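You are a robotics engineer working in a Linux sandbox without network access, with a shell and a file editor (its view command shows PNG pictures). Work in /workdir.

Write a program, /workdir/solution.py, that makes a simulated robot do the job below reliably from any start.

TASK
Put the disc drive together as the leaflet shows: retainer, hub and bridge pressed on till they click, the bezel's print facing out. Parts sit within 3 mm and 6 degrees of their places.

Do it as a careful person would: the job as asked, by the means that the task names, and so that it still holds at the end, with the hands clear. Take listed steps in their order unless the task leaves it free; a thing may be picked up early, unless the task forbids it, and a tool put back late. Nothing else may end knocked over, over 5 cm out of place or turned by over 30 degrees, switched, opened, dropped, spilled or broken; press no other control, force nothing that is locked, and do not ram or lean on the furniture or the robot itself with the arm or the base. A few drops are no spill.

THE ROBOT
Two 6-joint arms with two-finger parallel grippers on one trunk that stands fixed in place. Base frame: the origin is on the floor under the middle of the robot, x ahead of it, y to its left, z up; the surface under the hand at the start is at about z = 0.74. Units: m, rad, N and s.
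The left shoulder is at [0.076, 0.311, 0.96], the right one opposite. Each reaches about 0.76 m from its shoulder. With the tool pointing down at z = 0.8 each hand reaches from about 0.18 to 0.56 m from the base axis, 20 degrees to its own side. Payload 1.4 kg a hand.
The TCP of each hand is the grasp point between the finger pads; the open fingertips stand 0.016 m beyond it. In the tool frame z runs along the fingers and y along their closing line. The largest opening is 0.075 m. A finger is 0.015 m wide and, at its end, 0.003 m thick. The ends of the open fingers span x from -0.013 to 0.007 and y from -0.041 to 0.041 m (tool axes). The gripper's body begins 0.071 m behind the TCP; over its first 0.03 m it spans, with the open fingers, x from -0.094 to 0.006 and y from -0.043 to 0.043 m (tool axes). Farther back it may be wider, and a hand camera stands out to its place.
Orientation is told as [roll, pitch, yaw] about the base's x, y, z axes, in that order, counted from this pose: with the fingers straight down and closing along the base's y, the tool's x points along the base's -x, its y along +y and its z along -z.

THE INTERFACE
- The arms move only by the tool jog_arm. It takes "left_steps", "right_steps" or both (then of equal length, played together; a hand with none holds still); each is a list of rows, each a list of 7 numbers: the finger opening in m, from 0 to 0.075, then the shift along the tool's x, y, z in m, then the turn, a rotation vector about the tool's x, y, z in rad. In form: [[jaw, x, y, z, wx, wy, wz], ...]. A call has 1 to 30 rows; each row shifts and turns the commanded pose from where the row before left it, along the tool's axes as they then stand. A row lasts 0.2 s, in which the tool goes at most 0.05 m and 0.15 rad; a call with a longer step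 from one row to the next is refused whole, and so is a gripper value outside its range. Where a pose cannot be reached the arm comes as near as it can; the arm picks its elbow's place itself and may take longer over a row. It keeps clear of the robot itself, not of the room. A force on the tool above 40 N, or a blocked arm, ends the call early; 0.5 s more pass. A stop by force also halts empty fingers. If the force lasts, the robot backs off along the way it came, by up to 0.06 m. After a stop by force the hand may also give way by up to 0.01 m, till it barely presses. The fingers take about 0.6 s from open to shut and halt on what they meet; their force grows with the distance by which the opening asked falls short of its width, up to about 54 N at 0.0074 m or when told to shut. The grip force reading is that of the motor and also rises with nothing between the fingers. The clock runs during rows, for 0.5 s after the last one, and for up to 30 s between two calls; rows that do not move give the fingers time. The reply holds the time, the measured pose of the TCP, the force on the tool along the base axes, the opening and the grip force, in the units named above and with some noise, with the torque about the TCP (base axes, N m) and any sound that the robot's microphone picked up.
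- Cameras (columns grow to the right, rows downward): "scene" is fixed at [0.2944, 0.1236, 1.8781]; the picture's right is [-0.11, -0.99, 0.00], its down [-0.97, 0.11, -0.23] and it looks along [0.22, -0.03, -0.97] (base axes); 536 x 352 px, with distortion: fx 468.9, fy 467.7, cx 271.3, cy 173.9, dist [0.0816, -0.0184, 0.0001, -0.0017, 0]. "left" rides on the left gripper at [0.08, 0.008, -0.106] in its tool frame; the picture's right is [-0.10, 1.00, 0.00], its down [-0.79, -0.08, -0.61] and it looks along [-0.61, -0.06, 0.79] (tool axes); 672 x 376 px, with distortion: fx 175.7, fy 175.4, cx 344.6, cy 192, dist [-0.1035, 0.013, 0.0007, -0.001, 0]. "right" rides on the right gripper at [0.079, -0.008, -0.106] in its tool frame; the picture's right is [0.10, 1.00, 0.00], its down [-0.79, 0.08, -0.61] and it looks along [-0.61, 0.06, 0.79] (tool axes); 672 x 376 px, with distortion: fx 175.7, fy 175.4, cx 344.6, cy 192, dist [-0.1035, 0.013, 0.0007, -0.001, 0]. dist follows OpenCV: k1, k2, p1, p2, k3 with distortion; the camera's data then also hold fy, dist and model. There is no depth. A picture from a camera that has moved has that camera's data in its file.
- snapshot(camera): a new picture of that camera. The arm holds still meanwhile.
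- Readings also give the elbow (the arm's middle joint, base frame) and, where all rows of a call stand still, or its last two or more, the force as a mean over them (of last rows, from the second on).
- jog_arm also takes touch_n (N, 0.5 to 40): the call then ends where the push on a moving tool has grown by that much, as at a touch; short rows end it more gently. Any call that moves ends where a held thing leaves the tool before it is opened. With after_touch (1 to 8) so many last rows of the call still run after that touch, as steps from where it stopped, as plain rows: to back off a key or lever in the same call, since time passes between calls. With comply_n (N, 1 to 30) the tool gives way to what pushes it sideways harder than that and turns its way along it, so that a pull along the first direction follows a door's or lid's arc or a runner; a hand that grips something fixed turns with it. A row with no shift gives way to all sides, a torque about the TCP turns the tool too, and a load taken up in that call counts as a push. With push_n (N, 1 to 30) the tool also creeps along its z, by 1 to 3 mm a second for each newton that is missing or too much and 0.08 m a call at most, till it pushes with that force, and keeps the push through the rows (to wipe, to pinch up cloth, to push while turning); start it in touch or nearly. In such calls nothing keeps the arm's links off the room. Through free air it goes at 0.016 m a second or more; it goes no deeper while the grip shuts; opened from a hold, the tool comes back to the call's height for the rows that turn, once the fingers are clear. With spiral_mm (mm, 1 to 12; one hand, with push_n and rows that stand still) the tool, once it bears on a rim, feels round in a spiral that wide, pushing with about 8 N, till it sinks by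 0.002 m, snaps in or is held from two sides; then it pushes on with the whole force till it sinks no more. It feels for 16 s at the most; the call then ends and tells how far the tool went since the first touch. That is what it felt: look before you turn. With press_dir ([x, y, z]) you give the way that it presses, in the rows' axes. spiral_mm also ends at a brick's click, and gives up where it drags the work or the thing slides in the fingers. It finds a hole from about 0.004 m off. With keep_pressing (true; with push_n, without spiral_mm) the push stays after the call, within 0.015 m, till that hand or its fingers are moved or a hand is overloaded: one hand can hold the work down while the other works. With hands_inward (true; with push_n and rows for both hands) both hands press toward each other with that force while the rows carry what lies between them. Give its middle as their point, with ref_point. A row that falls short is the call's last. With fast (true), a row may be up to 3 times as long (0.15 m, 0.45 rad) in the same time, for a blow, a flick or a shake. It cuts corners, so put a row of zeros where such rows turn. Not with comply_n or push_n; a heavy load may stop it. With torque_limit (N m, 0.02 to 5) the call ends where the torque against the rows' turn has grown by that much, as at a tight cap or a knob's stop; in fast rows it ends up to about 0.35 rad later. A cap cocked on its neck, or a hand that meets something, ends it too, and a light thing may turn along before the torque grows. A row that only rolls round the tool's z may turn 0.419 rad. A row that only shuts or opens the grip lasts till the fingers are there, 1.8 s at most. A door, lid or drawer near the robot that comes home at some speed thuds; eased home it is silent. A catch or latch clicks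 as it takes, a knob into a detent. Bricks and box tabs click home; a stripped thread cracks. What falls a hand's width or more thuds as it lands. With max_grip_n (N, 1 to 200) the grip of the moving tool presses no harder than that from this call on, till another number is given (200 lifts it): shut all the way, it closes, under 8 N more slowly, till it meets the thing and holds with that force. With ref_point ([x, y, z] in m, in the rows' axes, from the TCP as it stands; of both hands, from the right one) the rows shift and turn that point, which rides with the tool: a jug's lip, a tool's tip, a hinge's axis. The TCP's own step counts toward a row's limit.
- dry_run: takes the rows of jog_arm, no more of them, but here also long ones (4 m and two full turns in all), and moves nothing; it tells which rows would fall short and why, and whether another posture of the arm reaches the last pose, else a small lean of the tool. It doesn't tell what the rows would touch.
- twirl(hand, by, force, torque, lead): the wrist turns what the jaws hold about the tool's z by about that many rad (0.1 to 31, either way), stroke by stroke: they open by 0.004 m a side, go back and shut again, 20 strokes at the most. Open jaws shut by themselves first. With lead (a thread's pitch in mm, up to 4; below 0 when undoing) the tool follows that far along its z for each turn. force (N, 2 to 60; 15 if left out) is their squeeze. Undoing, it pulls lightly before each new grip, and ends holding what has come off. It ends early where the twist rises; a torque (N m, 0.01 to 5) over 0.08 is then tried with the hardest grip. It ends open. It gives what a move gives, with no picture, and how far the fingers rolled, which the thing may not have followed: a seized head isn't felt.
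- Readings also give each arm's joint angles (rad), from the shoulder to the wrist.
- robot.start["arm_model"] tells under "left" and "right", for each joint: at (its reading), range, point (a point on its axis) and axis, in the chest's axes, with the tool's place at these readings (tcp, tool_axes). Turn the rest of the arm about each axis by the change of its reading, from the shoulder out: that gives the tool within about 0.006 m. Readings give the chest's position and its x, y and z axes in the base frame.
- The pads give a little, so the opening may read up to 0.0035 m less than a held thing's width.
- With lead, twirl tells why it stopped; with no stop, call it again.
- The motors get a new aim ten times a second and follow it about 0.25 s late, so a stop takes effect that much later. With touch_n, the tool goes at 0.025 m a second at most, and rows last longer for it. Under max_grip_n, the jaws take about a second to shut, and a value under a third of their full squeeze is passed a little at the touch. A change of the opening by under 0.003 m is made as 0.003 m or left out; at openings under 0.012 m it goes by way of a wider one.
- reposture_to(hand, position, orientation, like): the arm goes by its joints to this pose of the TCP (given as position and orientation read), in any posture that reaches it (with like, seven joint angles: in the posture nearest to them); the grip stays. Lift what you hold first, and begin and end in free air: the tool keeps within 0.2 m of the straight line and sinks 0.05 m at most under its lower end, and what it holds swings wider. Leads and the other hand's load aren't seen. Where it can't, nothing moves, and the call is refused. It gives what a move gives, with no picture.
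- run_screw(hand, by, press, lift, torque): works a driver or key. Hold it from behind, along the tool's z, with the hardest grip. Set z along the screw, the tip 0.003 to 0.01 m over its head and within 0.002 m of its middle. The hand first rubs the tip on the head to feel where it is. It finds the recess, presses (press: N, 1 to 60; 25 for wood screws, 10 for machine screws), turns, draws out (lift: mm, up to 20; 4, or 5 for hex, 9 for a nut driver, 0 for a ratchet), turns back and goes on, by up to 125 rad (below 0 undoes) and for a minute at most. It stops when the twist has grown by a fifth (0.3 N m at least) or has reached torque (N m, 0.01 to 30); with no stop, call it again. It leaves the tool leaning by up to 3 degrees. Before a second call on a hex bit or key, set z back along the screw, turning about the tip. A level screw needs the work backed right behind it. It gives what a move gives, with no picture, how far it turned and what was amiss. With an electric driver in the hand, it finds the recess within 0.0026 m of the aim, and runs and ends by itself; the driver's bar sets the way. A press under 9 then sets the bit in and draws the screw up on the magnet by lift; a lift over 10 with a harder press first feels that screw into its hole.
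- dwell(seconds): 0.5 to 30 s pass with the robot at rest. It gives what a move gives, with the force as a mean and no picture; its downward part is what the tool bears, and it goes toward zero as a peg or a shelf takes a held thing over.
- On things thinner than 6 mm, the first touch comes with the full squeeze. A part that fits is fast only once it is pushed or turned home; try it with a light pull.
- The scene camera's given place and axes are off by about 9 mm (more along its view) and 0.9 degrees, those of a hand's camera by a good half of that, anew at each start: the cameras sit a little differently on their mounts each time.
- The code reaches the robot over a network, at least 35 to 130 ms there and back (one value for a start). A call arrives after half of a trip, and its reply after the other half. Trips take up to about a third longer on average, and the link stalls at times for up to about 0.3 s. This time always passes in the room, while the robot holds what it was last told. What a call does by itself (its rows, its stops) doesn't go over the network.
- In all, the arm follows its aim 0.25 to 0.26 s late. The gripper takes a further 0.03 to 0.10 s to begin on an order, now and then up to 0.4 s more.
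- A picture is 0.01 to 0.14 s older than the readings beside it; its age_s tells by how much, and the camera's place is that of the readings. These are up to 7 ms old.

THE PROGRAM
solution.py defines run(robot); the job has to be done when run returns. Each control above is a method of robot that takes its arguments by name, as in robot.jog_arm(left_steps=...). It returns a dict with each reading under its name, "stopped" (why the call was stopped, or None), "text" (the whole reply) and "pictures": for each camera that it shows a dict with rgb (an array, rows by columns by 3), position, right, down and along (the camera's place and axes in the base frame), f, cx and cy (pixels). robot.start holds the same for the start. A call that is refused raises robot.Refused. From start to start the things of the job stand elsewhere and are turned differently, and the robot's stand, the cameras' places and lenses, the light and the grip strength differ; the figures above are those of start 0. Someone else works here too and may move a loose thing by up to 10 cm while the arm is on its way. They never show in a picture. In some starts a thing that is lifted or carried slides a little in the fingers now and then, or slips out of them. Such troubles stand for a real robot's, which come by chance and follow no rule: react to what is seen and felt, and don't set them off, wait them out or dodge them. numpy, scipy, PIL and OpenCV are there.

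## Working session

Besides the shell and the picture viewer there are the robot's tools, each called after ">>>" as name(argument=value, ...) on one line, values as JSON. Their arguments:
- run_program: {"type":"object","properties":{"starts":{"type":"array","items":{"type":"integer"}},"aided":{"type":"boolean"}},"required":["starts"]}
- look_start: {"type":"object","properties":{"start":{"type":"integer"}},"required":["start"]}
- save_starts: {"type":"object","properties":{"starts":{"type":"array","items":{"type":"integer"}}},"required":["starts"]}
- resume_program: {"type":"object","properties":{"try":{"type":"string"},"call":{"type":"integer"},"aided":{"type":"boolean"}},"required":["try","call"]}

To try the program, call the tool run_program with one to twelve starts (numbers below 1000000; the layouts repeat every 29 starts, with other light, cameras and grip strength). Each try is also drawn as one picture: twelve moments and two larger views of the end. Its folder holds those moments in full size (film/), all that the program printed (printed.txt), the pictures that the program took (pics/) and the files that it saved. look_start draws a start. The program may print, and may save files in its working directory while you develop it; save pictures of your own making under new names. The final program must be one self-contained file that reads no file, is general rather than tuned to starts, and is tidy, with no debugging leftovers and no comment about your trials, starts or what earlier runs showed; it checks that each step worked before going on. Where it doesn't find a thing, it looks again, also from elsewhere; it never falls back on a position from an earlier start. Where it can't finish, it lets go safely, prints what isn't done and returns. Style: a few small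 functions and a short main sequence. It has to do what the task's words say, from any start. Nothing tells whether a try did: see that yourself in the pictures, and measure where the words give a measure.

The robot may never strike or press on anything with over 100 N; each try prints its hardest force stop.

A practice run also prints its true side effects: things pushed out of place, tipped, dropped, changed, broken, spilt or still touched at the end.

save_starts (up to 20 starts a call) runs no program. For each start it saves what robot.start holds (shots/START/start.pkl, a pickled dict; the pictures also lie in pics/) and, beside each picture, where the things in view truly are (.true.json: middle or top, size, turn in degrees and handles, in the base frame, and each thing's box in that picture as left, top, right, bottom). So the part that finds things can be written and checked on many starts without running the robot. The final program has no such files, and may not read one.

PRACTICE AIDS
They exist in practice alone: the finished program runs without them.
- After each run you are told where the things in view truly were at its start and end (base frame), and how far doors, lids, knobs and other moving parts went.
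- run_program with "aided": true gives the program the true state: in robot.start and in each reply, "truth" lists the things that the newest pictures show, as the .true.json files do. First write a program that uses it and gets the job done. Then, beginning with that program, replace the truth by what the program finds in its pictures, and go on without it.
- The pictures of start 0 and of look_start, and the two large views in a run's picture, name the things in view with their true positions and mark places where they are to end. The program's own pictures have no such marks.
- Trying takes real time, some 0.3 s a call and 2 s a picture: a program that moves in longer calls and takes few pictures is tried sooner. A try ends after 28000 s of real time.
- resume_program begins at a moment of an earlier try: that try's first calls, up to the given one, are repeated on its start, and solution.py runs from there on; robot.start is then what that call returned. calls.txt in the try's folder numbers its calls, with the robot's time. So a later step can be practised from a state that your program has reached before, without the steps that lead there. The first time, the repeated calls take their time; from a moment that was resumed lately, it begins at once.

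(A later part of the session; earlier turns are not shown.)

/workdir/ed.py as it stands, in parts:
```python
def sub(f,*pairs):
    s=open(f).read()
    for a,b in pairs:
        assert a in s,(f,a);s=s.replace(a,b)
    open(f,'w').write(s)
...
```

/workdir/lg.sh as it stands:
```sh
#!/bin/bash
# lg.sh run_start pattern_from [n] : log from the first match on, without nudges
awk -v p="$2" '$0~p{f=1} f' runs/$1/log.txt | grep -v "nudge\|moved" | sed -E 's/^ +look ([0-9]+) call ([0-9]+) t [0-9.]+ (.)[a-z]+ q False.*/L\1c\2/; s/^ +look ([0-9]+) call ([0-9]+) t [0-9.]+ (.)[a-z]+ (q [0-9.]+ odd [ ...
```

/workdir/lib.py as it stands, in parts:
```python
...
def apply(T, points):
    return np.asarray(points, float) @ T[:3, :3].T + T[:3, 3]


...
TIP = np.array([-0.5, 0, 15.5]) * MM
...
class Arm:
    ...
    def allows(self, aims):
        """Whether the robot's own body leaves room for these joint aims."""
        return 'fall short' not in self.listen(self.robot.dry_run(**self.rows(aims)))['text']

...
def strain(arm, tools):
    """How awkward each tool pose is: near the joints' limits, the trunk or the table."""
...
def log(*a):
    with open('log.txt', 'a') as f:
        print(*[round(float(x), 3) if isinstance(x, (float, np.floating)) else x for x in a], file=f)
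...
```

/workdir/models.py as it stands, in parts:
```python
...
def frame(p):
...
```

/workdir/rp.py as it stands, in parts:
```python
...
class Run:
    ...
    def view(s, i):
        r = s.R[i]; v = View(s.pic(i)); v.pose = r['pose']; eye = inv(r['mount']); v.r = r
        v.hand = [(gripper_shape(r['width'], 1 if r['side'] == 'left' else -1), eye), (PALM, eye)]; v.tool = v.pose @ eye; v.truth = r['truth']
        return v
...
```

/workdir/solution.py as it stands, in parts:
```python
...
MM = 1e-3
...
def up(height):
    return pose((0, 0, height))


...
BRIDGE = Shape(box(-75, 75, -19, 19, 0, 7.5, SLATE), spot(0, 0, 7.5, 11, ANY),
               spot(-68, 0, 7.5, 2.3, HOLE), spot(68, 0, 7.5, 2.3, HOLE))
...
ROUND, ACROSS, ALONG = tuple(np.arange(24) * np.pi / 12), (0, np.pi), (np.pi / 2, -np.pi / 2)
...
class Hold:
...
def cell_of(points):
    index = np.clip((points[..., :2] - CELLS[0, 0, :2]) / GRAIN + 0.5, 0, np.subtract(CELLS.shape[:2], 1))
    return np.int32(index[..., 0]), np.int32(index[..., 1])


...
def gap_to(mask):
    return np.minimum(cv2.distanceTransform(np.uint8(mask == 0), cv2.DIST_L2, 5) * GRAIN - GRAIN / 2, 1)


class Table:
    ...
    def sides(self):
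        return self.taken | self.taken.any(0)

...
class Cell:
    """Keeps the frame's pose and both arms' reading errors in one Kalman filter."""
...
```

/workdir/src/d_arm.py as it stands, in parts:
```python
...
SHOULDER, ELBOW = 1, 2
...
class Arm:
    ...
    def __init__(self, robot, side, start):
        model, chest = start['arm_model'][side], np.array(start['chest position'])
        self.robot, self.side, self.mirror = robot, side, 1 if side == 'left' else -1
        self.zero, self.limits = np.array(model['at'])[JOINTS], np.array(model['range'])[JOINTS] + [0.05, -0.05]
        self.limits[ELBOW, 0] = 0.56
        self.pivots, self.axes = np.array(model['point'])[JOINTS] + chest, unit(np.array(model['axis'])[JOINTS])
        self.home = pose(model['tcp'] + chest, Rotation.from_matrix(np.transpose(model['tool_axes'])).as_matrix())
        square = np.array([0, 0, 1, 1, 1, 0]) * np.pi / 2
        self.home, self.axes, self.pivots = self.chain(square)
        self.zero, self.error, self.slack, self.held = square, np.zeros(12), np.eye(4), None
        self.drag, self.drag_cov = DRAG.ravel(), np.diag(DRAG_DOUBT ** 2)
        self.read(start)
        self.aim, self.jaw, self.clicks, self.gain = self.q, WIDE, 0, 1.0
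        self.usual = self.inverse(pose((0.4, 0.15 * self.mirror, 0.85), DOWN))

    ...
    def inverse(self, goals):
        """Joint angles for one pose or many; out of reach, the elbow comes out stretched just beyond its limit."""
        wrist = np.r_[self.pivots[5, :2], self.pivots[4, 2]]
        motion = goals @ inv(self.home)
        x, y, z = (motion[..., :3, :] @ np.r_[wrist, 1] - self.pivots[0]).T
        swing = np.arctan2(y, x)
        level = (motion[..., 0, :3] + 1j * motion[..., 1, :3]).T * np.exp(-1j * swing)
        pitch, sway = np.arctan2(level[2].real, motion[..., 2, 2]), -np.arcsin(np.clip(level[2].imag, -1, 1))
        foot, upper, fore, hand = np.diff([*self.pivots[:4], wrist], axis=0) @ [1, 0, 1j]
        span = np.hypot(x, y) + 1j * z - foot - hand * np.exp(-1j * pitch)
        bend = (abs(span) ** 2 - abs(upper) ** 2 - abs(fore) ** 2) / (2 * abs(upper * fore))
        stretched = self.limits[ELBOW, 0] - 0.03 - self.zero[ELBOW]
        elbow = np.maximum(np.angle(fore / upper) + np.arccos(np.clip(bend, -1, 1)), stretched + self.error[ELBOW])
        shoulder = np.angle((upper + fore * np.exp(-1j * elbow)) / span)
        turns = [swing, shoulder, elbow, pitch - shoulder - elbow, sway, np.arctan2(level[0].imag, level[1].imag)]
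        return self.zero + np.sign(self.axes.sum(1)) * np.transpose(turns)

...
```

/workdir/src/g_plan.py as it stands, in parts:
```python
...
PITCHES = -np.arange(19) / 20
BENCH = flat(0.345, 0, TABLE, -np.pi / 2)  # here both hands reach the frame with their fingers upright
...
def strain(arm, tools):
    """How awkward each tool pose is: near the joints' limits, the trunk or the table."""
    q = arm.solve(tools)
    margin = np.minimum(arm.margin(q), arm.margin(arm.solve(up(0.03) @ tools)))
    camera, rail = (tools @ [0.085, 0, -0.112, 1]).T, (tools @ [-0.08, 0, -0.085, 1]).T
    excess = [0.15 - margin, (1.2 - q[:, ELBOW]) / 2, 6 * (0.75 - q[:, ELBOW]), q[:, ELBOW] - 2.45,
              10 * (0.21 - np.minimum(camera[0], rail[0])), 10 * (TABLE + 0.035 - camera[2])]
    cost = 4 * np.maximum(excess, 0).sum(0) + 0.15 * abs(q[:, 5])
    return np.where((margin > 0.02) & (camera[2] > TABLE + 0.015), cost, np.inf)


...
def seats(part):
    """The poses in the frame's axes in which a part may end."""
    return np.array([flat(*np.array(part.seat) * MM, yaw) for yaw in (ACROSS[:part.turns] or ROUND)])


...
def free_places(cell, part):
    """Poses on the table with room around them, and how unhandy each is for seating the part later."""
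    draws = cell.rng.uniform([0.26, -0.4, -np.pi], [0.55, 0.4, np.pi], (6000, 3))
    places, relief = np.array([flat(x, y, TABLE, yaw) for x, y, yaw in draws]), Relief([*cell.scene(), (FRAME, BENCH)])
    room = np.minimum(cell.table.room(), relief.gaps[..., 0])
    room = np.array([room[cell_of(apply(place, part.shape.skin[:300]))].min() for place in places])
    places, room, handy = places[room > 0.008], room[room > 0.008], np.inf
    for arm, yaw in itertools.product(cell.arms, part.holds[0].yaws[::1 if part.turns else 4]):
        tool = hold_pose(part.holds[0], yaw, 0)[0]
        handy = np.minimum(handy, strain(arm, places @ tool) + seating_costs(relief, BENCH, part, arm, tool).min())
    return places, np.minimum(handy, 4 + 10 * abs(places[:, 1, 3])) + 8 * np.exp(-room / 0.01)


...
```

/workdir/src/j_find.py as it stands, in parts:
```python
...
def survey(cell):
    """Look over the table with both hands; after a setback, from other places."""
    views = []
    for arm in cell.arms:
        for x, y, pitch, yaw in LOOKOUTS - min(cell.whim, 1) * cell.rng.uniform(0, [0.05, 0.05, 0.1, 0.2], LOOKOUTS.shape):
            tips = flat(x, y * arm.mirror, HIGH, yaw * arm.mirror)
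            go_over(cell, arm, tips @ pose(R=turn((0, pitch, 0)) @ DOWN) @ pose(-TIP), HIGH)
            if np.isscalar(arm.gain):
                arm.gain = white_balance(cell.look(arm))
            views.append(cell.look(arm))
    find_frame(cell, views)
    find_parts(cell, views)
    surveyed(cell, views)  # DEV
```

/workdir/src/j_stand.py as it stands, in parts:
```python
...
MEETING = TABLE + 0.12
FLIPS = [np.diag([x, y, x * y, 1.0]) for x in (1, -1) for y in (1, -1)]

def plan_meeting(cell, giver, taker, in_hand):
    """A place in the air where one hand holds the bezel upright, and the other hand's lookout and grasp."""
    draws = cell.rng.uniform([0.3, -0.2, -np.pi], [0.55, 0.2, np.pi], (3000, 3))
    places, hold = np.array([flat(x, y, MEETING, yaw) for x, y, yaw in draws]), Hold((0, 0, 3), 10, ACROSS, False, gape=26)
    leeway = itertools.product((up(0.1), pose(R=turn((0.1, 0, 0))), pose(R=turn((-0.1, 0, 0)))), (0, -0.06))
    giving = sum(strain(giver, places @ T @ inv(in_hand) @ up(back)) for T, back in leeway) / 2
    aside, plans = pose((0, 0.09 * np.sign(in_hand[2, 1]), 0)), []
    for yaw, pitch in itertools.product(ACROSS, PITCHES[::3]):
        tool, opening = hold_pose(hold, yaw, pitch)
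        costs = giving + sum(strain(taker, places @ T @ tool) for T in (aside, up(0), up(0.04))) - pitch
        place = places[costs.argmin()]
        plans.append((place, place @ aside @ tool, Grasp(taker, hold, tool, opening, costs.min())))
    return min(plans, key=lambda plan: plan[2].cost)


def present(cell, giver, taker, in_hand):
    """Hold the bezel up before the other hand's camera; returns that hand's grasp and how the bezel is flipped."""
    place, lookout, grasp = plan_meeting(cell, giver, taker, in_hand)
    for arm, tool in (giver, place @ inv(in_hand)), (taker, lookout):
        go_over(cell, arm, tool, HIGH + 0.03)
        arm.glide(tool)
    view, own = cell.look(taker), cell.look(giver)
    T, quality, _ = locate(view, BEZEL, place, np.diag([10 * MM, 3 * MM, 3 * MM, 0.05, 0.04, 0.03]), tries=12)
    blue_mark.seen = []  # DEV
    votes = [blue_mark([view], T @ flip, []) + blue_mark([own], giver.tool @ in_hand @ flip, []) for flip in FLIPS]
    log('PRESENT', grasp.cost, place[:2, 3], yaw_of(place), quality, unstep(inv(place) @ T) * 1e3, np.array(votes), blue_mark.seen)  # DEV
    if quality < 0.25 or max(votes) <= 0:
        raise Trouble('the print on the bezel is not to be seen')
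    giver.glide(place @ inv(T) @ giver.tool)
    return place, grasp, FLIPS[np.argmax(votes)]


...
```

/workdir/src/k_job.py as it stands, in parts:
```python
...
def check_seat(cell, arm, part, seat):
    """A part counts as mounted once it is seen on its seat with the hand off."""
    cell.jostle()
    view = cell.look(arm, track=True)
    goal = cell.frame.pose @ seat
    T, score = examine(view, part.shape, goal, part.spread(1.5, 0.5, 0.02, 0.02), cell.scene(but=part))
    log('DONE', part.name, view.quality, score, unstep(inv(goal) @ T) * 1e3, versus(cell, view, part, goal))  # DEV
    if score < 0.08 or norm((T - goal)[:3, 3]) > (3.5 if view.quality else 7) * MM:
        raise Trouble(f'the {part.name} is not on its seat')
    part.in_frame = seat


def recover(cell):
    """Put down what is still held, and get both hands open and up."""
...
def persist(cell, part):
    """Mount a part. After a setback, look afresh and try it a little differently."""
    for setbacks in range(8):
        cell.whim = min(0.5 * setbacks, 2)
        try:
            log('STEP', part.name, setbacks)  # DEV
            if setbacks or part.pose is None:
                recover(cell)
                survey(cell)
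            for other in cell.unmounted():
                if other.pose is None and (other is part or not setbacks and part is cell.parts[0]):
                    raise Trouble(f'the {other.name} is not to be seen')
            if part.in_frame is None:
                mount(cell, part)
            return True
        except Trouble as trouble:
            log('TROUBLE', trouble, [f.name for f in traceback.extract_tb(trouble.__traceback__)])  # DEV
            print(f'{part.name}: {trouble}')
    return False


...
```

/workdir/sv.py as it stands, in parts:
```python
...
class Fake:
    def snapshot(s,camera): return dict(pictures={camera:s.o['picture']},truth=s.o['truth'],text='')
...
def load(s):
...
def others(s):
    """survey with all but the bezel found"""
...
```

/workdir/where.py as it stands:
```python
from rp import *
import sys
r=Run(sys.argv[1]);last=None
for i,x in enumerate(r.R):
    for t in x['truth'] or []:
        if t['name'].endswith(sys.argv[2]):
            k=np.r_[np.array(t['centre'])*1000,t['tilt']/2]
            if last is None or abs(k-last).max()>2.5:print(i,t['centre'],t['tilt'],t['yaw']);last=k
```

>>> run_program(starts=[0,1], aided=true)

```text
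start 0: the program ran to its end; ended at 65 s after 456 calls; force stops 0; side effects: none; picture: runs/033_start0/film.png
truly, at the start (base frame, m): drive frame middle [0.634, -0.019, 0.768], turned -89.0 degrees; orange damper middle [0.448, -0.024, 0.747], turned -49.0 degrees; orange damper middle [0.47, 0.12, 0.747], turned 56.0 degrees; blue damper middle [0.501, 0.201, 0.747], turned -97.0 degrees; blue damper middle [0.553, 0.112, 0.747], turned -164.0 degrees; white gear middle [0.628, -0.211, 0.748], turned 176.0 degrees; yellow gear middle [0.493, -0.214, 0.748], turned -45.0 degrees; grey gear middle [0.476, -0.113, 0.748], turned 113.0 degrees; laser deck middle [0.681, 0.14, 0.752], turned -8.0 degrees; white disc clamp middle [0.616, -0.147, 0.75], turned -52.0 degrees; front bezel middle [0.702, -0.255, 0.755], turned 64.0 degrees; red gear retainer middle [0.417, -0.157, 0.745], turned -68.0 degrees; black spindle hub middle [0.379, 0.16, 0.746], turned -156.0 degrees; clamp bridge middle [0.323, -0.228, 0.744], turned 52.0 degrees; white caddy middle [0.41, 0.395, 0.756], turned -90.0 degrees; red lens brush middle [0.565, 0.555, 0.79], turned 90.0 degrees
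truly, at the end (base frame, m): drive frame middle [0.634, -0.019, 0.768], turned -89.0 degrees; orange damper middle [0.448, -0.024, 0.747], turned -49.0 degrees; orange damper middle [0.47, 0.12, 0.747], turned 56.0 degrees; blue damper middle [0.501, 0.201, 0.747], turned -97.0 degrees; blue damper middle [0.553, 0.112, 0.747], turned -164.0 degrees; white gear middle [0.628, -0.211, 0.748], turned 176.0 degrees; yellow gear middle [0.493, -0.214, 0.748], turned -45.0 degrees; grey gear middle [0.476, -0.113, 0.748], turned 113.0 degrees; laser deck middle [0.681, 0.14, 0.752], turned -8.0 degrees; white disc clamp middle [0.616, -0.147, 0.75], turned -52.0 degrees; front bezel middle [0.702, -0.255, 0.755], turned 64.0 degrees; red gear retainer middle [0.417, -0.157, 0.745], turned -68.0 degrees; black spindle hub middle [0.379, 0.16, 0.746], turned -156.0 degrees; clamp bridge middle [0.323, -0.228, 0.744], turned 52.0 degrees; small red valve middle [0.504, -0.431, 0.784], turned -82.0 degrees; small red valve middle [0.568, -0.431, 0.784], turned -102.0 degrees

start 1: the program ran to its end; ended at 69 s after 454 calls; force stops 0; side effects: none; picture: runs/033_start1/film.png
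truly, at the start (base frame, m): drive frame middle [0.563, 0.026, 0.768], turned -97.0 degrees; orange damper middle [0.392, 0.06, 0.745], turned 9.0 degrees; orange damper middle [0.442, 0.19, 0.747], turned -86.0 degrees; blue damper middle [0.352, 0.179, 0.745], turned 125.0 degrees; blue damper middle [0.421, 0.289, 0.747], turned -28.0 degrees; white gear middle [0.512, -0.114, 0.748], turned 126.0 degrees; yellow gear middle [0.477, -0.248, 0.748], turned -24.0 degrees; grey gear middle [0.723, -0.251, 0.748], turned 99.0 degrees; laser deck middle [0.574, 0.269, 0.752], turned -174.0 degrees; white disc clamp middle [0.41, -0.059, 0.75], turned -67.0 degrees; front bezel middle [0.659, -0.196, 0.755], turned -95.0 degrees; red gear retainer middle [0.449, -0.15, 0.747], turned 38.0 degrees; black spindle hub middle [0.384, 0.226, 0.746], turned 126.0 degrees; clamp bridge middle [0.601, -0.161, 0.745], turned -90.0 degrees; small red valve middle [0.454, -0.331, 0.784], turned -82.0 degrees; blue can capacitor middle [0.518, -0.395, 0.79], turned -72.0 degrees
truly, at the end (base frame, m): drive frame middle [0.563, 0.026, 0.768], turned -97.0 degrees; orange damper middle [0.392, 0.06, 0.745], turned 9.0 degrees; orange damper middle [0.442, 0.19, 0.747], turned -86.0 degrees; blue damper middle [0.352, 0.179, 0.745], turned 125.0 degrees; blue damper middle [0.421, 0.289, 0.747], turned -28.0 degrees; white gear middle [0.512, -0.114, 0.748], turned 126.0 degrees; yellow gear middle [0.477, -0.248, 0.748], turned -24.0 degrees; grey gear middle [0.723, -0.251, 0.748], turned 99.0 degrees; laser deck middle [0.574, 0.269, 0.752], turned -174.0 degrees; white disc clamp middle [0.41, -0.059, 0.75], turned -67.0 degrees; front bezel middle [0.659, -0.196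, 0.755], turned -95.0 degrees; red gear retainer middle [0.449, -0.15, 0.747], turned 38.0 degrees; black spindle hub middle [0.384, 0.226, 0.746], turned 126.0 degrees; clamp bridge middle [0.601, -0.161, 0.745], turned -90.0 degrees; small red valve middle [0.454, -0.331, 0.784], turned -82.0 degrees; blue can capacitor middle [0.518, -0.395, 0.79], turned -72.0 degrees
```

```bash
cd /workdir && cat > t5.py <<'E'
from sv import *
import collections,re
D=sum((pickle.load(open(f'runs/033_start{s}/dry.pkl','rb')) for s in (0,1)),[])
c,V,t=others(82);a=c.arms[0];a.error*=0;a.slack=np.eye(4)
if __name__=='__main__':
    for k,n in collections.Counter(re.sub(r'[-\d.]+(, )?','',d[2])[:260] for d in D).most_common(6):print(n,k)
    ok=np.array(['fall short' not in d[2] for d in D]);T=np.array([d[0] for d in D]);Q=np.array([d[1] for d in D])
    S=strain(a,T)
    for lo,hi in ((0,.5),(.5,1),(1,2),(2,3),(3,5),(5,99)):m=(S>=lo)&(S<hi);print(lo,hi,m.sum(),ok[m].mean().round(2))
    im=np.full((760,1500,3),255,np.uint8)
    for j,p in enumerate(([0,0,0],[.085,0,-.112],[-.08,0,-.085],[-.044,0,-.19])):
        P=T@np.r_[p,1]
        for x in (.1,.2,.3):cv2.line(im,(int(j*370+x*1000),0),(int(j*370+x*1000),760),(200,200,200))
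        for y in (-.2,0,.2,.4):cv2.line(im,(0,int(480-y*1000)),(1500,int(480-y*1000)),(200,200,200))
        for x,o,q in zip(P,ok,Q):cv2.circle(im,(int(j*370+x[0]*1000),int(480-x[1]*1000)),3,(0,160,0) if o else (255,0,0) if q[2]>2.55 else (0,0,255),-1)
    cv2.imwrite('v/b.png',im)
E
python3 t5.py
```

```text
435 left hand would fall short: row  (row : the arm would meet the robot's body; short by  m and  rad; no clear posture reaches the last pose from here)
336 every row is in reach
129 left hand would fall short: row  (row : the arm would meet the robot's body; short by  m and  rad; no clear posture reaches the last pose from here; it does with the tool turned by [] rad about the base axes)
0 0.5 132 0.94
0.5 1 63 0.78
1 2 122 0.62
2 3 106 0.46
3 5 178 0.13
5 99 271 0.02
```

View /workdir/v/b.png

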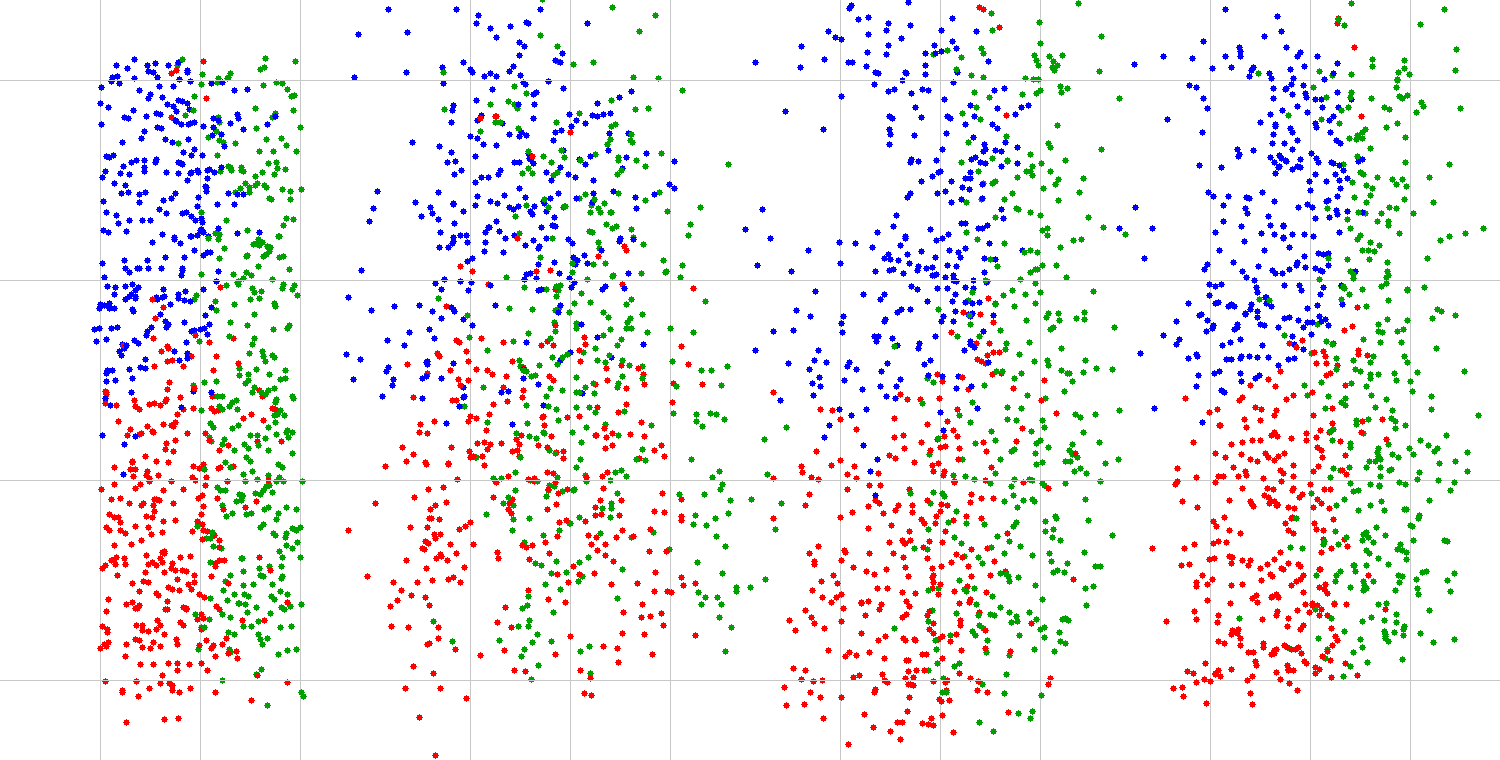

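```bash
cd /workdir && cat > t6.py <<'E'
from t5 import *
from scipy.optimize import minimize
ok=np.array(['fall short' not in d[2] for d in D]);T=np.array([d[0] for d in D]);Q=np.array([d[1] for d in D])
def marg(w,K):
    W=w[:-1].reshape(K,4)/100
    m=T[:,0,:3]@W[:,:3].T+T[:,0,3:]-W[:,3]
    return np.c_[m,(w[-1]/10-Q[:,2])/10]
def loss(w,K,w0):
    m=-.003*np.log(np.exp(-marg(w,K)/.003).sum(1));z=np.where(ok,m,-m)/.004
    return -np.log(.01+1/(1+np.exp(-z))).sum()+.05*((w-w0)**2).sum()
for P in ([[9,0,-11,16],[-8,0,-9,16],[-4.4,0,-18,21]],[[9,0,-11,16],[-8,4,-9,16],[-8,-4,-9,16],[-4.4,0,-18,21],[0,0,0,16]]):
    K=len(P);w0=np.r_[np.ravel(P),26.];r=minimize(loss,w0,args=(K,w0));M=marg(r.x,K);m=M.min(1)
    print(r.x.round(1),((m>0)&~ok).sum(),((m<0)&ok).sum(),((m>.01)&~ok).sum(),np.bincount(M.argmin(1)[~ok&(m>-.03)]))
for i in np.flatnonzero((m>.008)&~ok):print(T[i,:3,3],T[i,:3,0],Q[i],m[i].round(3),re.findall(r'row \d[^;]*;[^;]*',D[i][2])[0][:8],re.findall('short by [^;]*',D[i][2]))
x=(T@np.r_[TIP,1])[:,0]
for i in np.flatnonzero(ok)[np.argsort(x[ok])[:8]]:print('near',apply(T[i],TIP),T[i,:3,0],T[i,:3,2],Q[i,2].round(2))
E
python3 t6.py
```

```text
[  6.8   0.9 -18.5  12.8  -7.9   0.   -9.   15.9  -3.   -0.2  -7.7  22.3  27.3] 31 36 9 [ 23   0 119  13]
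[  6.8   0.9 -18.5  12.8  -9.4   5.3  -8.6  15.3  -9.   -6.1  -9.5  14.6  -2.6  -0.2  -7.1  22.1  -0.    0.    0.   16.   27.4] 24 34 9 [23  4 19 91  0 15]
[0.28 0.04 0.76] [-0.94  0.22 -0.25] [0.87 0.54 2.09 0.3  1.72 0.62] 0.046 row 6 (r ['short by 0.01 m and 0.017 rad']
[0.24 0.12 0.79] [ 0.72  0.63 -0.29] [ 0.77  0.23  2.37  0.57  1.27 -1.65] 0.008 row 6 (r ['short by 0.004 m and 0.052 rad']
[ 0.27 -0.    0.78] [-0.9   0.18 -0.39] [1.01 0.5  2.07 0.29 1.86 0.77] 0.011 row 6 (r ['short by 0.021 m and 0.052 rad']
[0.22 0.03 0.77] [ 0.74  0.43 -0.52] [ 0.88  0.51  2.1   0.63  1.03 -1.75] 0.011 row 6 (r ['short by 0.013 m and 0.14 rad']
[ 0.27 -0.09  0.81] [0.63 0.76 0.17] [ 1.22  0.98  1.12  1.13  1.72 -1.04] 0.01 row 6 (r ['short by 0.008 m and 0.07 rad']
[ 0.26 -0.2   0.76] [-0.96  0.04 -0.27] [1.2  1.28 0.63 1.11 1.82 1.14] 0.014 row 6 (r ['short by 0.031 m and 0.017 rad']
[0.26 0.06 0.78] [-0.95 -0.12 -0.28] [0.88 0.41 2.2  0.38 1.81 0.99] 0.019 row 6 (r ['short by 0.009 m and 0.017 rad']
[0.21 0.04 0.79] [-0.47 -0.83  0.3 ] [0.75 0.34 2.39 0.34 1.28 1.81] 0.013 row 6 (r ['short by 0.003 m and 0.017 rad']
[0.28 0.07 0.76] [-0.66 -0.64 -0.39] [0.89 0.52 2.13 0.53 1.97 1.67] 0.045 row 6 (r ['short by 0.004 m and 0.017 rad']
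[ 0.29 -0.12  0.76] [-0.85 -0.43 -0.3 ] [1.09 1.03 1.17 0.95 1.87 1.56] 0.049 row 6 (r ['short by 0.003 m and 0.0 rad']
near [0.18 0.41 0.78] [-0.81 -0.56  0.14] [-0.12 -0.08 -0.99] 2.46
near [0.18 0.34 0.82] [-0.97  0.18  0.14] [-0.14  0.03 -0.99] 2.56
near [0.18 0.42 0.76] [-0.71 -0.67  0.21] [-0.15 -0.14 -0.98] 2.38
near [0.19 0.36 0.82] [-0.96  0.05 -0.26] [ 0.26 -0.01 -0.97] 2.76
near [0.19 0.38 0.78] [-0.95 -0.16  0.28] [-0.27 -0.04 -0.96] 2.38
near [0.19 0.37 0.76] [-0.98 -0.17  0.13] [-0.13 -0.02 -0.99] 2.54
near [0.19 0.09 0.76] [-0.91  0.42  0.01] [-0.01  0.01 -1.  ] 2.27
near [0.19 0.18 0.83] [-0.95 -0.23  0.22] [-0.21 -0.05 -0.98] 2.36
```

```bash
cd /workdir && grep -E "^STEP|TROUBLE|SHIFT frame" runs/018_start136/log.txt | cut -c1-110 | head -24 | tr '\n' '|' | sed "s/STEP //g; s/'//g"; echo; python3 where.py 018_start136 frame | tail -5;  python3 where.py 031_start140 frame | head -4; grep -h "TROUBLE" runs/0{18,21,24,32}_*/log.txt | sed 's/\[.*//; s/row [0-9]* (.*)//' | sort | uniq -c | sort -rn | cut -c1-90
```

```text
blue damper 0|SHIFT frame right (68.3, 6, 27) tilt 0.6 lean 0.0 cost 1.497 0.101 elbow 1.167 [ 0.61 -0.09]|blue damper 0|orange damper 0|orange damper 0|white gear 0|yellow gear 0|grey gear 0|retainer 0|deck 0|hub 0|bridge 0|clamp 0|bezel 0|TROUBLE the bezel slipped out [persist, mount, shift, put_down, check_hold]|bezel 1|SHIFT frame right (68.3, 6, 27) tilt 0.25 lean 0.0 cost 7.838 0.622 elbow 2.12 [ 0.24 -0.08]|TROUBLE the frame is not where it was [persist, mount, shift, take, reach_for, sight]|bezel 2|SHIFT frame left (-68.3, 6, 27) tilt 0.15 lean 0.0 cost 7.656 0.198 elbow 2.057 [0.25 0.12]|TROUBLE the frame is not where it was [persist, mount, shift, take, reach_for, line_up, <lambda>|bezel 3|TROUBLE the bezel is not where it was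 [persist, mount, shift, take, reach_for, line_up, <lambda>|
57 [0.338, -0.002, 0.767] 0 -90.0
95 [0.338, 0.001, 0.767] 0 -89.0
110 [0.336, -0.002, 0.767] 0 -90.0
113 [0.339, -0.003, 0.767] 0 -89.0
258 [0.273, -0.046, 0.767] 0 -98.0
0 [0.545, 0.057, 0.768] 0 -85.0
26 [0.491, 0.014, 0.768] 0 -83.0
43 [0.338, 0.009, 0.821] 2 -91.0
44 [0.341, 0.005, 0.768] 1 -91.0
     11 TROUBLE stopped in : the held thing left the tool; the commanded pose is now the m
      8 TROUBLE the bezel is not to be seen 
      4 TROUBLE the hub is not where it was 
      4 TROUBLE the blue damper is not where it was 
      4 TROUBLE the bezel is not where it was 
      4 TROUBLE the arm would meet the robot 
      3 TROUBLE the orange damper is not where it was 
      3 TROUBLE the hand does not settle 
      3 TROUBLE the fingers missed the bezel 
      3 TROUBLE the deck is not where it was 
      3 TROUBLE out of reach 
      2 TROUBLE the frame is not where it was 
      2 TROUBLE the fingers land on the bezel 
      2 TROUBLE the bridge is not where it was 
      2 TROUBLE the bezel does not go home 
      1 TROUBLE the yellow gear is not where it was 
      1 TROUBLE the print on the bezel is not to be seen 
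      1 TROUBLE the orange damper does not go home 
      1 TROUBLE the grey gear is not where it was 
      1 TROUBLE the fingers do not get around the deck 
      1 TROUBLE the blue damper does not go home 
      1 TROUBLE the bezel slipped out 
      1 TROUBLE the bezel does not go on 
      1 TROUBLE stopped in ; the commanded pose is now the measured one 
```

```bash
cd /workdir && ls exp; tail -12 runs/028_start296/solution.py; grep -n "look 25[6-9] \|look 26[0-8] " runs/018_start136/log.txt | cut -c1-60 | sed -n '1,4p;12,13p'; ./lg.sh 018_start136 'STEP bezel 1' 9 120 | tail -5; for s in 344 373; do ./lg.sh 032_start$s 'STEP bezel' 200 150 | grep -B3 -m1 TROUBLE | head -3; done;  ./lg.sh 032_start372 'STEP orange' 200 150 | grep -B4 -m1 TROUBLE | head -4; ./lg.sh 032_start368 'STEP bezel' 200 150 | grep -B7 -m1 TROUBLE
```

```text
common.py
e1.py
e10.py
e2.py
e3.py
e4.py
e5.py
e6.py
e7.py
e8.py
e9.py
    arm=Arm(robot,'right',dict(st,**robot.start));arm.aim=np.array([0.2463175711611301, 1.3236877471060562, 0.8910641834897087, 0.15883874956396254, 1.59880792558097, 1.6660482164006545]);arm.jaw=0.05
    arm.error=np.array([0.004211771314269059, 0.0059560859623458955, 0.01694531394739756, -0.0039058451314947463, 0.04573023004789627, -0.06275579570629387, -0.0005676849371879657, -0.0013381409421074234, -0.0033245123088556177, -0.0014657596518741537, -0.00819978902978806, -1.6269192574006508e-05]);bezel=np.array([[0.19122848168368606, 0.9815455505441162, 0.0, 0.7186401265843589], [-0.9815455505441162, 0.19122848168368606, 0.0, -0.09102104920274948], [0.0, 0.0, 1.0, 0.7431444229635082], [0.0, 0.0, 0.0, 1.0]])
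    def tell(w):
        t=[t for t in robot.snapshot(camera='right')['truth'] if 'bezel' in t['name']][0]
        print(w,arm.width,apply(arm.tool,TIP)*1e3,round((tip_height(arm)-TABLE)*1e3,1),arm.force,t['centre'],t['tilt'])
    tell('start')
    slide(arm,pose(-0.004*bezel[:3,1])@arm.tool);tell("slid")
    sink(arm,0.018);tell("sunk")
    for jaw in (44,38,32,26,20,14):
        arm.grip(jaw*MM,strained=True);tell(jaw)
    arm.grip(0,strained=True,max_grip_n=45);tell(0)
    rise(arm);tell('up')
1040:    look 256 call 941 t 836.3 left q False odd 0 slack 
1045:    look 257 call 946 t 841.3 left q False odd 0 slack 
1050:    look 258 call 951 t 848.6 left q False odd 0 slack 
1055:    look 259 call 958 t 855.5 left q False odd 0 slack 
1072:    look 267 call 984 t 882.5 right q False odd 0 slack
1074:    look 268 call 987 t 885.7 right q False odd 0 slack
L269c990 spot frame 0.167 [-19.5 6.1 3.1 3.5 4.0 -34.6] z -0.086 tilt 0
TROUBLE the frame is not where it was ['persist', 'mount', 'shift', 'take', 'reach_for', 'sight']
STEP bezel 2
L270c997L271c1000L272c1003L273c1006L274c1009L275c1014L276c1017L277c1020L278c1023L279c1026FRAME [17, 30, 16, 19, 49, 21, 
SURVEY [0.0, 0.0, 0.0, 0.0, 0.0, 0.0, 0.0, 0.0, 0.0, 0.0] fra 0.0 0.251,0.116,173; bez 0.2 0.494,-0.055,82;
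L325c1186 q 0.421 odd 1 hold 0.331 [-0.6 -0.3 -0.1 -0.5 30.0 0.0] hole [0. 0.] err [-0.4 -0.1 2.5] true-seat [-0.7 -0. 2. ] tilt 2
 HOME 0 4.769
L326c1187 q 0.424 odd 1 hold 0.326 [-0.6 -0.4 -0.2 -1.4 28.5 1.3] hole [0. 0.] err [-0.4 -0.2 2.7] true-seat [-0.7 -0. 2. ] tilt 2
L313c1148 q 0.551 odd 2 hold 0.265 [ 0.7 -0.0 0.1 1.0 14.3 0.7 ] hole [0. 0.] err [ 1.7 0.6 -0.6] true-seat [ 1.3 -0. 9. ] tilt 8
 HOME 0 8.764
L314c1149 q 0.553 odd 1 hold 0.263 [ 0.7 -0.0 0.1 1.7 15.7 0.1] hole [0. 0.] err [ 1.6 0.6 -0.7] true-seat [ 1.3 -0. 9. ] tilt 8
 press 3 [-0.3 0.2 7.7] [-0.4 -0.1 0.1 2.1 -0.6 -2.1] 0
L91c344 q 0.609 odd 1 hold 0.124 [ 3.5 -1.5 0. -0. -0. 0. ] hole [-1.6 0.0] err [ 2.4 0.4 -4.9] true-seat [-4. -1. 19.5] tilt 2
 HOME 0 15.002
L92c345 q 0.604 odd 1 hold 0.119 [ 3.6 -1.6 0. -0. -0. 0. ] hole [-1.6 0.0] err [ 2.5 0.4 -4.8] true-seat [-4. -1. 19.5] tilt 2
 line_up 3 height 6.034 off [-0.0 1.0 -0.3 4.4 1.2 0.9]
L356c1301 q 0.533 odd 0 hold 0.265 [ 0.1 0.1 -0. 0.2 -3.3 -3.1 ] hole [0. 0.] err [-3.6 0.5 6. ] true-seat [-0. -0. 17.] tilt 9
 line_up 4 height 6.075 off [-0. -0.4 0.1 -2.0 0.4 1.7]
 sink 13.075 short 6.029 [ 0. 20. 0. -9. 2. 0.]
 sink 8.0 short 7.854 [ 2. 0. 0. -2. 0. 0.]
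L357c1306 q 0.525 odd 1 hold 0.269 [ 0.0 0.1 -0.0 -0.7 1.3 -3.0] hole [0. 0.] err [-4. 0.6 6.5] true-seat [ 1. -0. 10.] tilt 9
 SUNK 9 0.595 [-3.2 0.8 16.5 14.6 21.5 -1.8]
TROUBLE the bezel does not go on ['persist', 'mount', 'seat_part']
```

```bash
cd /workdir && head -c 400 exp/e10.py; echo; sed -n '/^def recorded/,/^def /p' dev.py; sed -n '945,955p' runs/018_start136/calls.txt | tr '\n' ';'; grep -n "look 257 " -A9 runs/018_start136/log.txt | cut -c1-130
```

```text
def run(robot):
    st=pickle.load(open('/workdir/shots/6/start.pkl','rb')) if 'arm_model' not in robot.start else robot.start
    arm=Arm(robot,'right',dict(st,**robot.start));arm.aim=np.array([0.2463175711611301, 1.3236877471060562, 0.8910641834897087, 0.15883874956396254, 1.59880792558097, 1.6660482164006545]);arm.jaw=0.05
    arm.error=np.array([0.004211771314269059, 0.0059560859623458955, 0.
def recorded(main):
    def run(robot):
        try: main(robot)
        finally: pickle.dump(REC, open('rec.pkl', 'wb')); pickle.dump(PLAYS, open('plays.pkl', 'wb'))
    return run
run = recorded(run)
945 841.3 s jog_arm;946 841.4 s snapshot;947 841.8 s dry_run;948 844.3 s jog_arm;949 844.4 s dry_run;950 848.6 s jog_arm;951 848.6 s snapshot;952 848.7 s dry_run;953 849.8 s jog_arm;954 849.9 s dry_run;955 851.9 s jog_arm;1045:    look 257 call 946 t 841.3 left q False odd 0 slack [-0. -0. -0.  0.  0.  0.]
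1046-  leaning [ -4.04   7.87 -10.59 361.96 112.21  -9.37] 2.7
1047-  PUT 1.226 [0.5  0.09]
1048-   moved 7 [   0.   -131.8  -135.1   266.89    0.      0.  ] left [ -2.   -15.8  -19.1  -42.11 -19.     5.  ] [18.11  2.32  3
1049-   moved 15 [ 881.31  550.48 -781.61  -76.62  -62.89 -880.04] left [  0.31 -13.52   1.39   0.38 -15.89 -12.03] [-0.19 -3.    
1050-    look 258 call 951 t 848.6 left q False odd 0 slack [-0.  0. -0.  0. -0. -0.]
1051-TROUBLE the bezel slipped out ['persist', 'mount', 'shift', 'put_down', 'check_hold']
1052-STEP bezel 1
1053-   moved 4 [   0.    -25.61 -117.56  143.06    0.      0.  ] left [ 0.   -1.61  8.44 -3.94  0.    0.  ] [-0.93  0.63 -1.59]
1054-   moved 12 [  68.73 -152.54  203.7   223.67 -258.76 1416.7 ] left [ 0.73 -2.55  1.7   0.67  2.23  2.7 ] [-0.37  0.33  0.51]
```

```bash
cd /workdir && grep -h PRESENT runs/03[12]_*/log.txt | sed 's/np.float64//g; s/  */ /g' | cut -c1-200; cat > t7.py <<'E'
from rp import *
ims=[]
for run,looks in (('032_start343',(384,385)),('032_start372',(352,353))):
    r=Run(run)
    for i in looks:ims.append(r.view(i).rgb[::-1,::-1,::-1])
cv2.imwrite('v/b.png',np.vstack([np.hstack(ims[:2]),np.hstack(ims[2:])]))
E
python3 t7.py
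```

```text
PRESENT 1.096 [ 0.49 -0.19] -0.006 0.591 [ -2.55 -1.95 -0.93 52.03 -11.69 -36.61] [ 0.69 0. -0.15 -1.14] [((2.4), 0.28), ((4.0), 0.06), ((5.3), 0.03)]
PRESENT 0.997 [ 0.46 -0.2 ] 0.013 0.643 [ 4.7 2.42 -9.88 -32.8 10.98 12.19] [-0.47 0. -1.12 -1.49] [((2.5), -0.0), ((3.7), -0.13), ((5.7), 0.02)]
PRESENT 1.038 [ 0.5 -0.2] 0.229 0.668 [ 2.82 -1.18 -3.7 40.54 -7.2 -9.1 ] [ 0.68 0. -1.21 -1.52] [((2.4), 0.29), ((3.9), -0.13), ((5.7), 0.02)]
PRESENT 1.164 [ 0.48 -0.18] -0.039 0.662 [ 5.95 -0.21 -5.67 33.8 16.93 -7.13] [ 0.68 0. -1.21 -1.6 ] [((2.4), 0.27), ((3.9), -0.13), ((5.3), 0.01)]
PRESENT 1.181 [ 0.53 -0.16] 0.286 0.658 [ 2.06 -1.83 -8.91 24.29 24.41 -26.83] [ 0.55 0. -1.19 -1.34] [((2.1), 0.28), ((3.9), -0.13), ((5.5), 0.03)]
```

View /workdir/v/b.png

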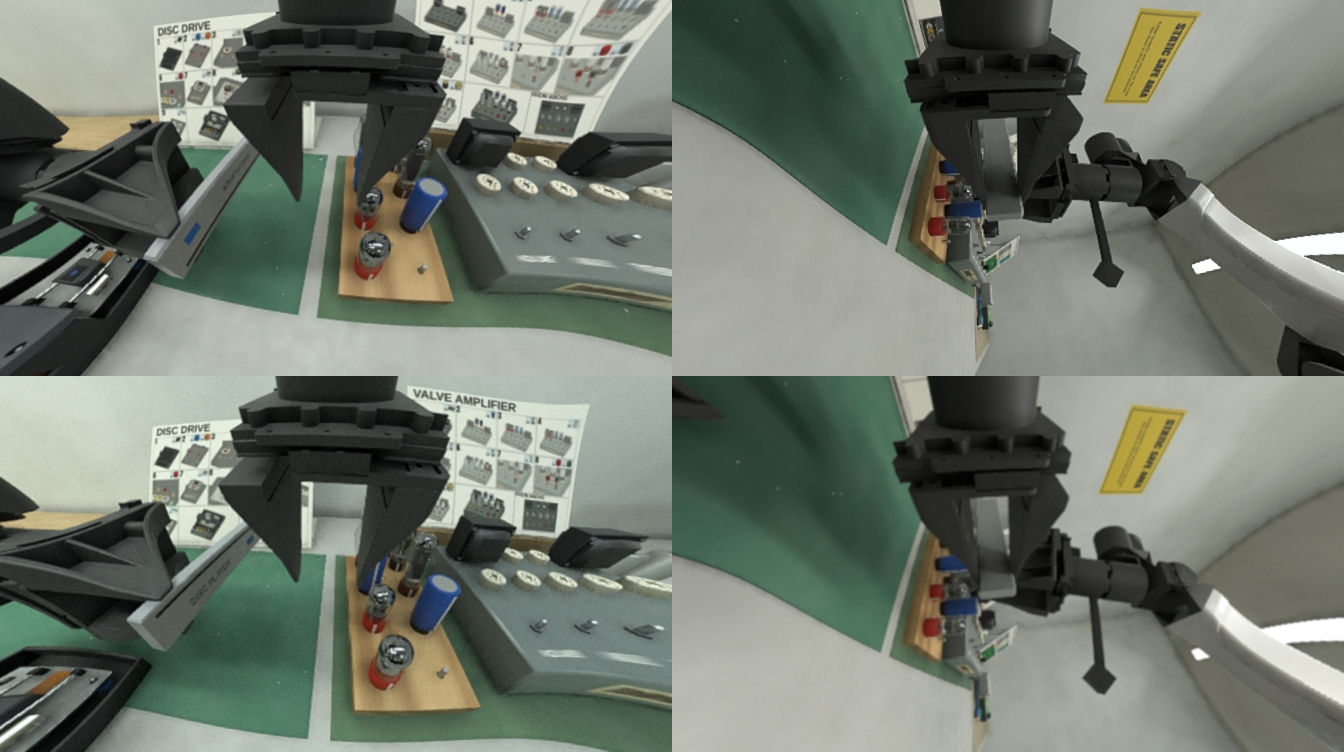

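```bash
cd /workdir && python3 - <<'E'
import ed
ed.sub('src/j_stand.py',
("FLIPS = [np.diag([x, y, x * y, 1.0]) for x in (1, -1) for y in (1, -1)]","FLIPS = [up(14 * MM) @ np.diag([x, y, x * y, 1]) @ up(-14 * MM) for x in (1, -1) for y in (1, -1)]"),
("""    for yaw, pitch in itertools.product(ACROSS, PITCHES[::3]):
""","""    room = np.minimum(*(gap_to(cell.table.sides())[cell_of(T[:, :3, 3])] for T in (places, places @ aside)))
    giving += 100 * np.maximum(0.11 - room, 0)
    for yaw, pitch in itertools.product(ACROSS, PITCHES[::3]):
"""),
("if quality < 0.25 or max(votes) <= 0:","if quality < 0.25 or max(votes) < max(0, sorted(votes)[-2] + 0.1):"))
ed.sub('src/d_arm.py',("self.limits[ELBOW, 0] = 0.56","self.limits[ELBOW, 0] = 0.54"),("self.limits[ELBOW, 0] - 0.03 -","self.limits[ELBOW, 0] - 0.01 -"))
ed.sub('src/g_plan.py',
("""    camera, rail = (tools @ [0.085, 0, -0.112, 1]).T, (tools @ [-0.08, 0, -0.085, 1]).T
""","""    camera, rail, palm = ((tools @ [x, 0, z, 1]).T for x, z in ((0.085, -0.112), (-0.08, -0.085), (-0.026, -0.071)))
"""),
("10 * (0.21 - np.minimum(camera[0], rail[0])), 10","10 * (0.21 - np.minimum(camera[0], rail[0])), 50 * (0.232 - palm[0]), 10"),
("""    return places, np.minimum(handy, 4 + 10 * abs(places[:, 1, 3])) + 8 * np.exp(-room / 0.01)""",
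"""    x, y = places[:, :2, 3].T
    return places, np.minimum(handy, 4 + 10 * abs(y)) + 8 * np.exp(-room / 0.01) + 15 * np.maximum(0.33 - x, 0)"""))
ed.sub('src/j_find.py',("[0.05, 0.05, 0.1, 0.2]","[0.08, 0.05, 0.1, 0.2]"))
ed.sub('src/k_job.py',("""    part.in_frame = seat
""","""    part.in_frame = seat
    if part.shape is BRIDGE:
        cell.frame.holds = [Hold((x, 6, 43), 38, ACROSS, False) for x in (-45, 45)]
"""))
E
cat > exp/e11.py <<'E'
@recorded
def run(robot):
    st = dict(pickle.load(open('/workdir/shots/20/start.pkl', 'rb')), **robot.dwell(seconds=0.5))
    st['pictures'] = {k: robot.snapshot(camera=k)['pictures'][k] for k in ('left', 'right')}
    cell = Cell(robot, st)
    for part in cell.parts[:-1]: part.in_frame = seats(part)[0]
    cell.frame.pose = BENCH
    cell.frame.holds = [Hold((x, 6, 43), 38, ACROSS, False) for x in (-45, 45)]
    print(persist(cell, cell.parts[-1]))
    recover(cell)
E
./build.sh exp/e11.py && sed -i 's/for setbacks in range(8)/for setbacks in range(4)/' solution.py; python3 t.py | cut -c1-150
```

```text
right (50, 0, 0) [ 0.85 -0.45 16.8 ] 0.79 [ 5.14 39.63] 15.0 [1.26 1.2  1.14 1.43]
right (50, 0, 0) [ 0.9  -0.45 17.45] 0.91 [ 5.04 38.3 ] 16.0 []
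right (50, 0, 0) [ 0.8  -0.45 20.88] 0.62 [ 5.08 41.33] 17.0 []
1.0782113789590015 [0.32 0.22] 0.9370700451189542
left 0.0 0.0 0.18326410170979895 [np.float64(1.9769984046884346), np.float64(1.512027183951329), np.float64(1.58280300572764), np.float64(1.5359383099
right (50, 0, 0) [ 0.85 -0.45 18.5 ] 0.79 [ 5.14 39.63] 17.0 [1.25 1.17 1.13 1.43]
right (50, 0, 0) [ 0.9  -0.45 19.44] 0.91 [ 5.04 38.3 ] 19.0 []
right (50, 0, 0) [ 0.8  -0.45 21.31] 0.63 [ 5.08 41.33] 17.0 []
1.051015278176827 [0.32 0.22] 0.9370700451189542
left 0.0 0.0 0.1833256020909206 [np.float64(1.9795216681562957), np.float64(1.5216804664996486), np.float64(1.5925290728892572), np.float64(1.54613198
```

>>> resume_program(try="018_start136", call=955, aided=true)

```text
start 136: the program ran to its end; ended at 1049 s after 139 calls; force stops 0; side effects: kit caddy was pushed out of place; picture: runs/034_start136/film.png
truly, at the start (base frame, m): drive frame middle [0.611, -0.095, 0.768], turned -90.0 degrees; orange damper middle [0.545, 0.044, 0.747], turned -63.0 degrees; orange damper middle [0.396, -0.14, 0.745], turned 4.0 degrees; blue damper middle [0.536, 0.116, 0.747], turned -11.0 degrees; blue damper middle [0.417, -0.054, 0.745], turned -54.0 degrees; white gear middle [0.579, -0.288, 0.748], turned -126.0 degrees; yellow gear middle [0.451, -0.169, 0.748], turned -69.0 degrees; grey gear middle [0.526, -0.373, 0.748], turned -176.0 degrees; laser deck middle [0.65, 0.112, 0.752], turned 2.0 degrees; white disc clamp middle [0.555, -0.217, 0.75], turned -7.0 degrees; front bezel middle [0.749, -0.334, 0.755], turned -72.0 degrees; red gear retainer middle [0.728, -0.24, 0.747], turned 35.0 degrees; black spindle hub middle [0.462, 0.168, 0.748], turned 176.0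 degrees; clamp bridge middle [0.365, -0.338, 0.744], turned -6.0 degrees; white caddy middle [0.41, 0.345, 0.756], turned -90.0 degrees; small red valve middle [0.504, -0.481, 0.784], turned -82.0 degrees
truly, at the end (base frame, m): drive frame middle [0.272, -0.046, 0.767], turned -98.0 degrees; white gear middle [0.222, -0.003, 0.752], turned 45.0 degrees; yellow gear middle [0.219, -0.029, 0.757], turned -50.0 degrees; grey gear middle [0.215, -0.058, 0.762], turned -112.0 degrees; laser deck middle [0.307, -0.051, 0.766], turned -98.0 degrees; white disc clamp middle [0.278, -0.047, 0.796], turned -89.0 degrees; front bezel middle [0.749, -0.334, 0.755], turned -72.0 degrees; red gear retainer middle [0.214, -0.058, 0.775], turned 11.0 degrees; clamp bridge middle [0.278, -0.047, 0.791], turned 82.0 degrees; white caddy middle [0.408, 0.004, 0.776], turned 173.0 degrees; small red valve middle [0.504, -0.481, 0.784], turned -82.0 degrees; red lens brush middle [0.565, 0.505, 0.79], turned 90.0 degrees; small red valve middle [0.568, -0.481, 0.784], turned -102.0 degrees; white cartridge fuse middle [0.504, -0.545, 0.757], turned 90.0 degrees; teal spray bottle middle [0.565, 0.585, 0.797], turned -90.0 degrees; blue can capacitor middle [0.568, -0.545, 0.79], turned -72.0 degrees
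bezel: the frame is not to be seen
bezel: the frame is not to be seen
bezel: the frame is not to be seen
bezel: the frame is not to be seen
False
```

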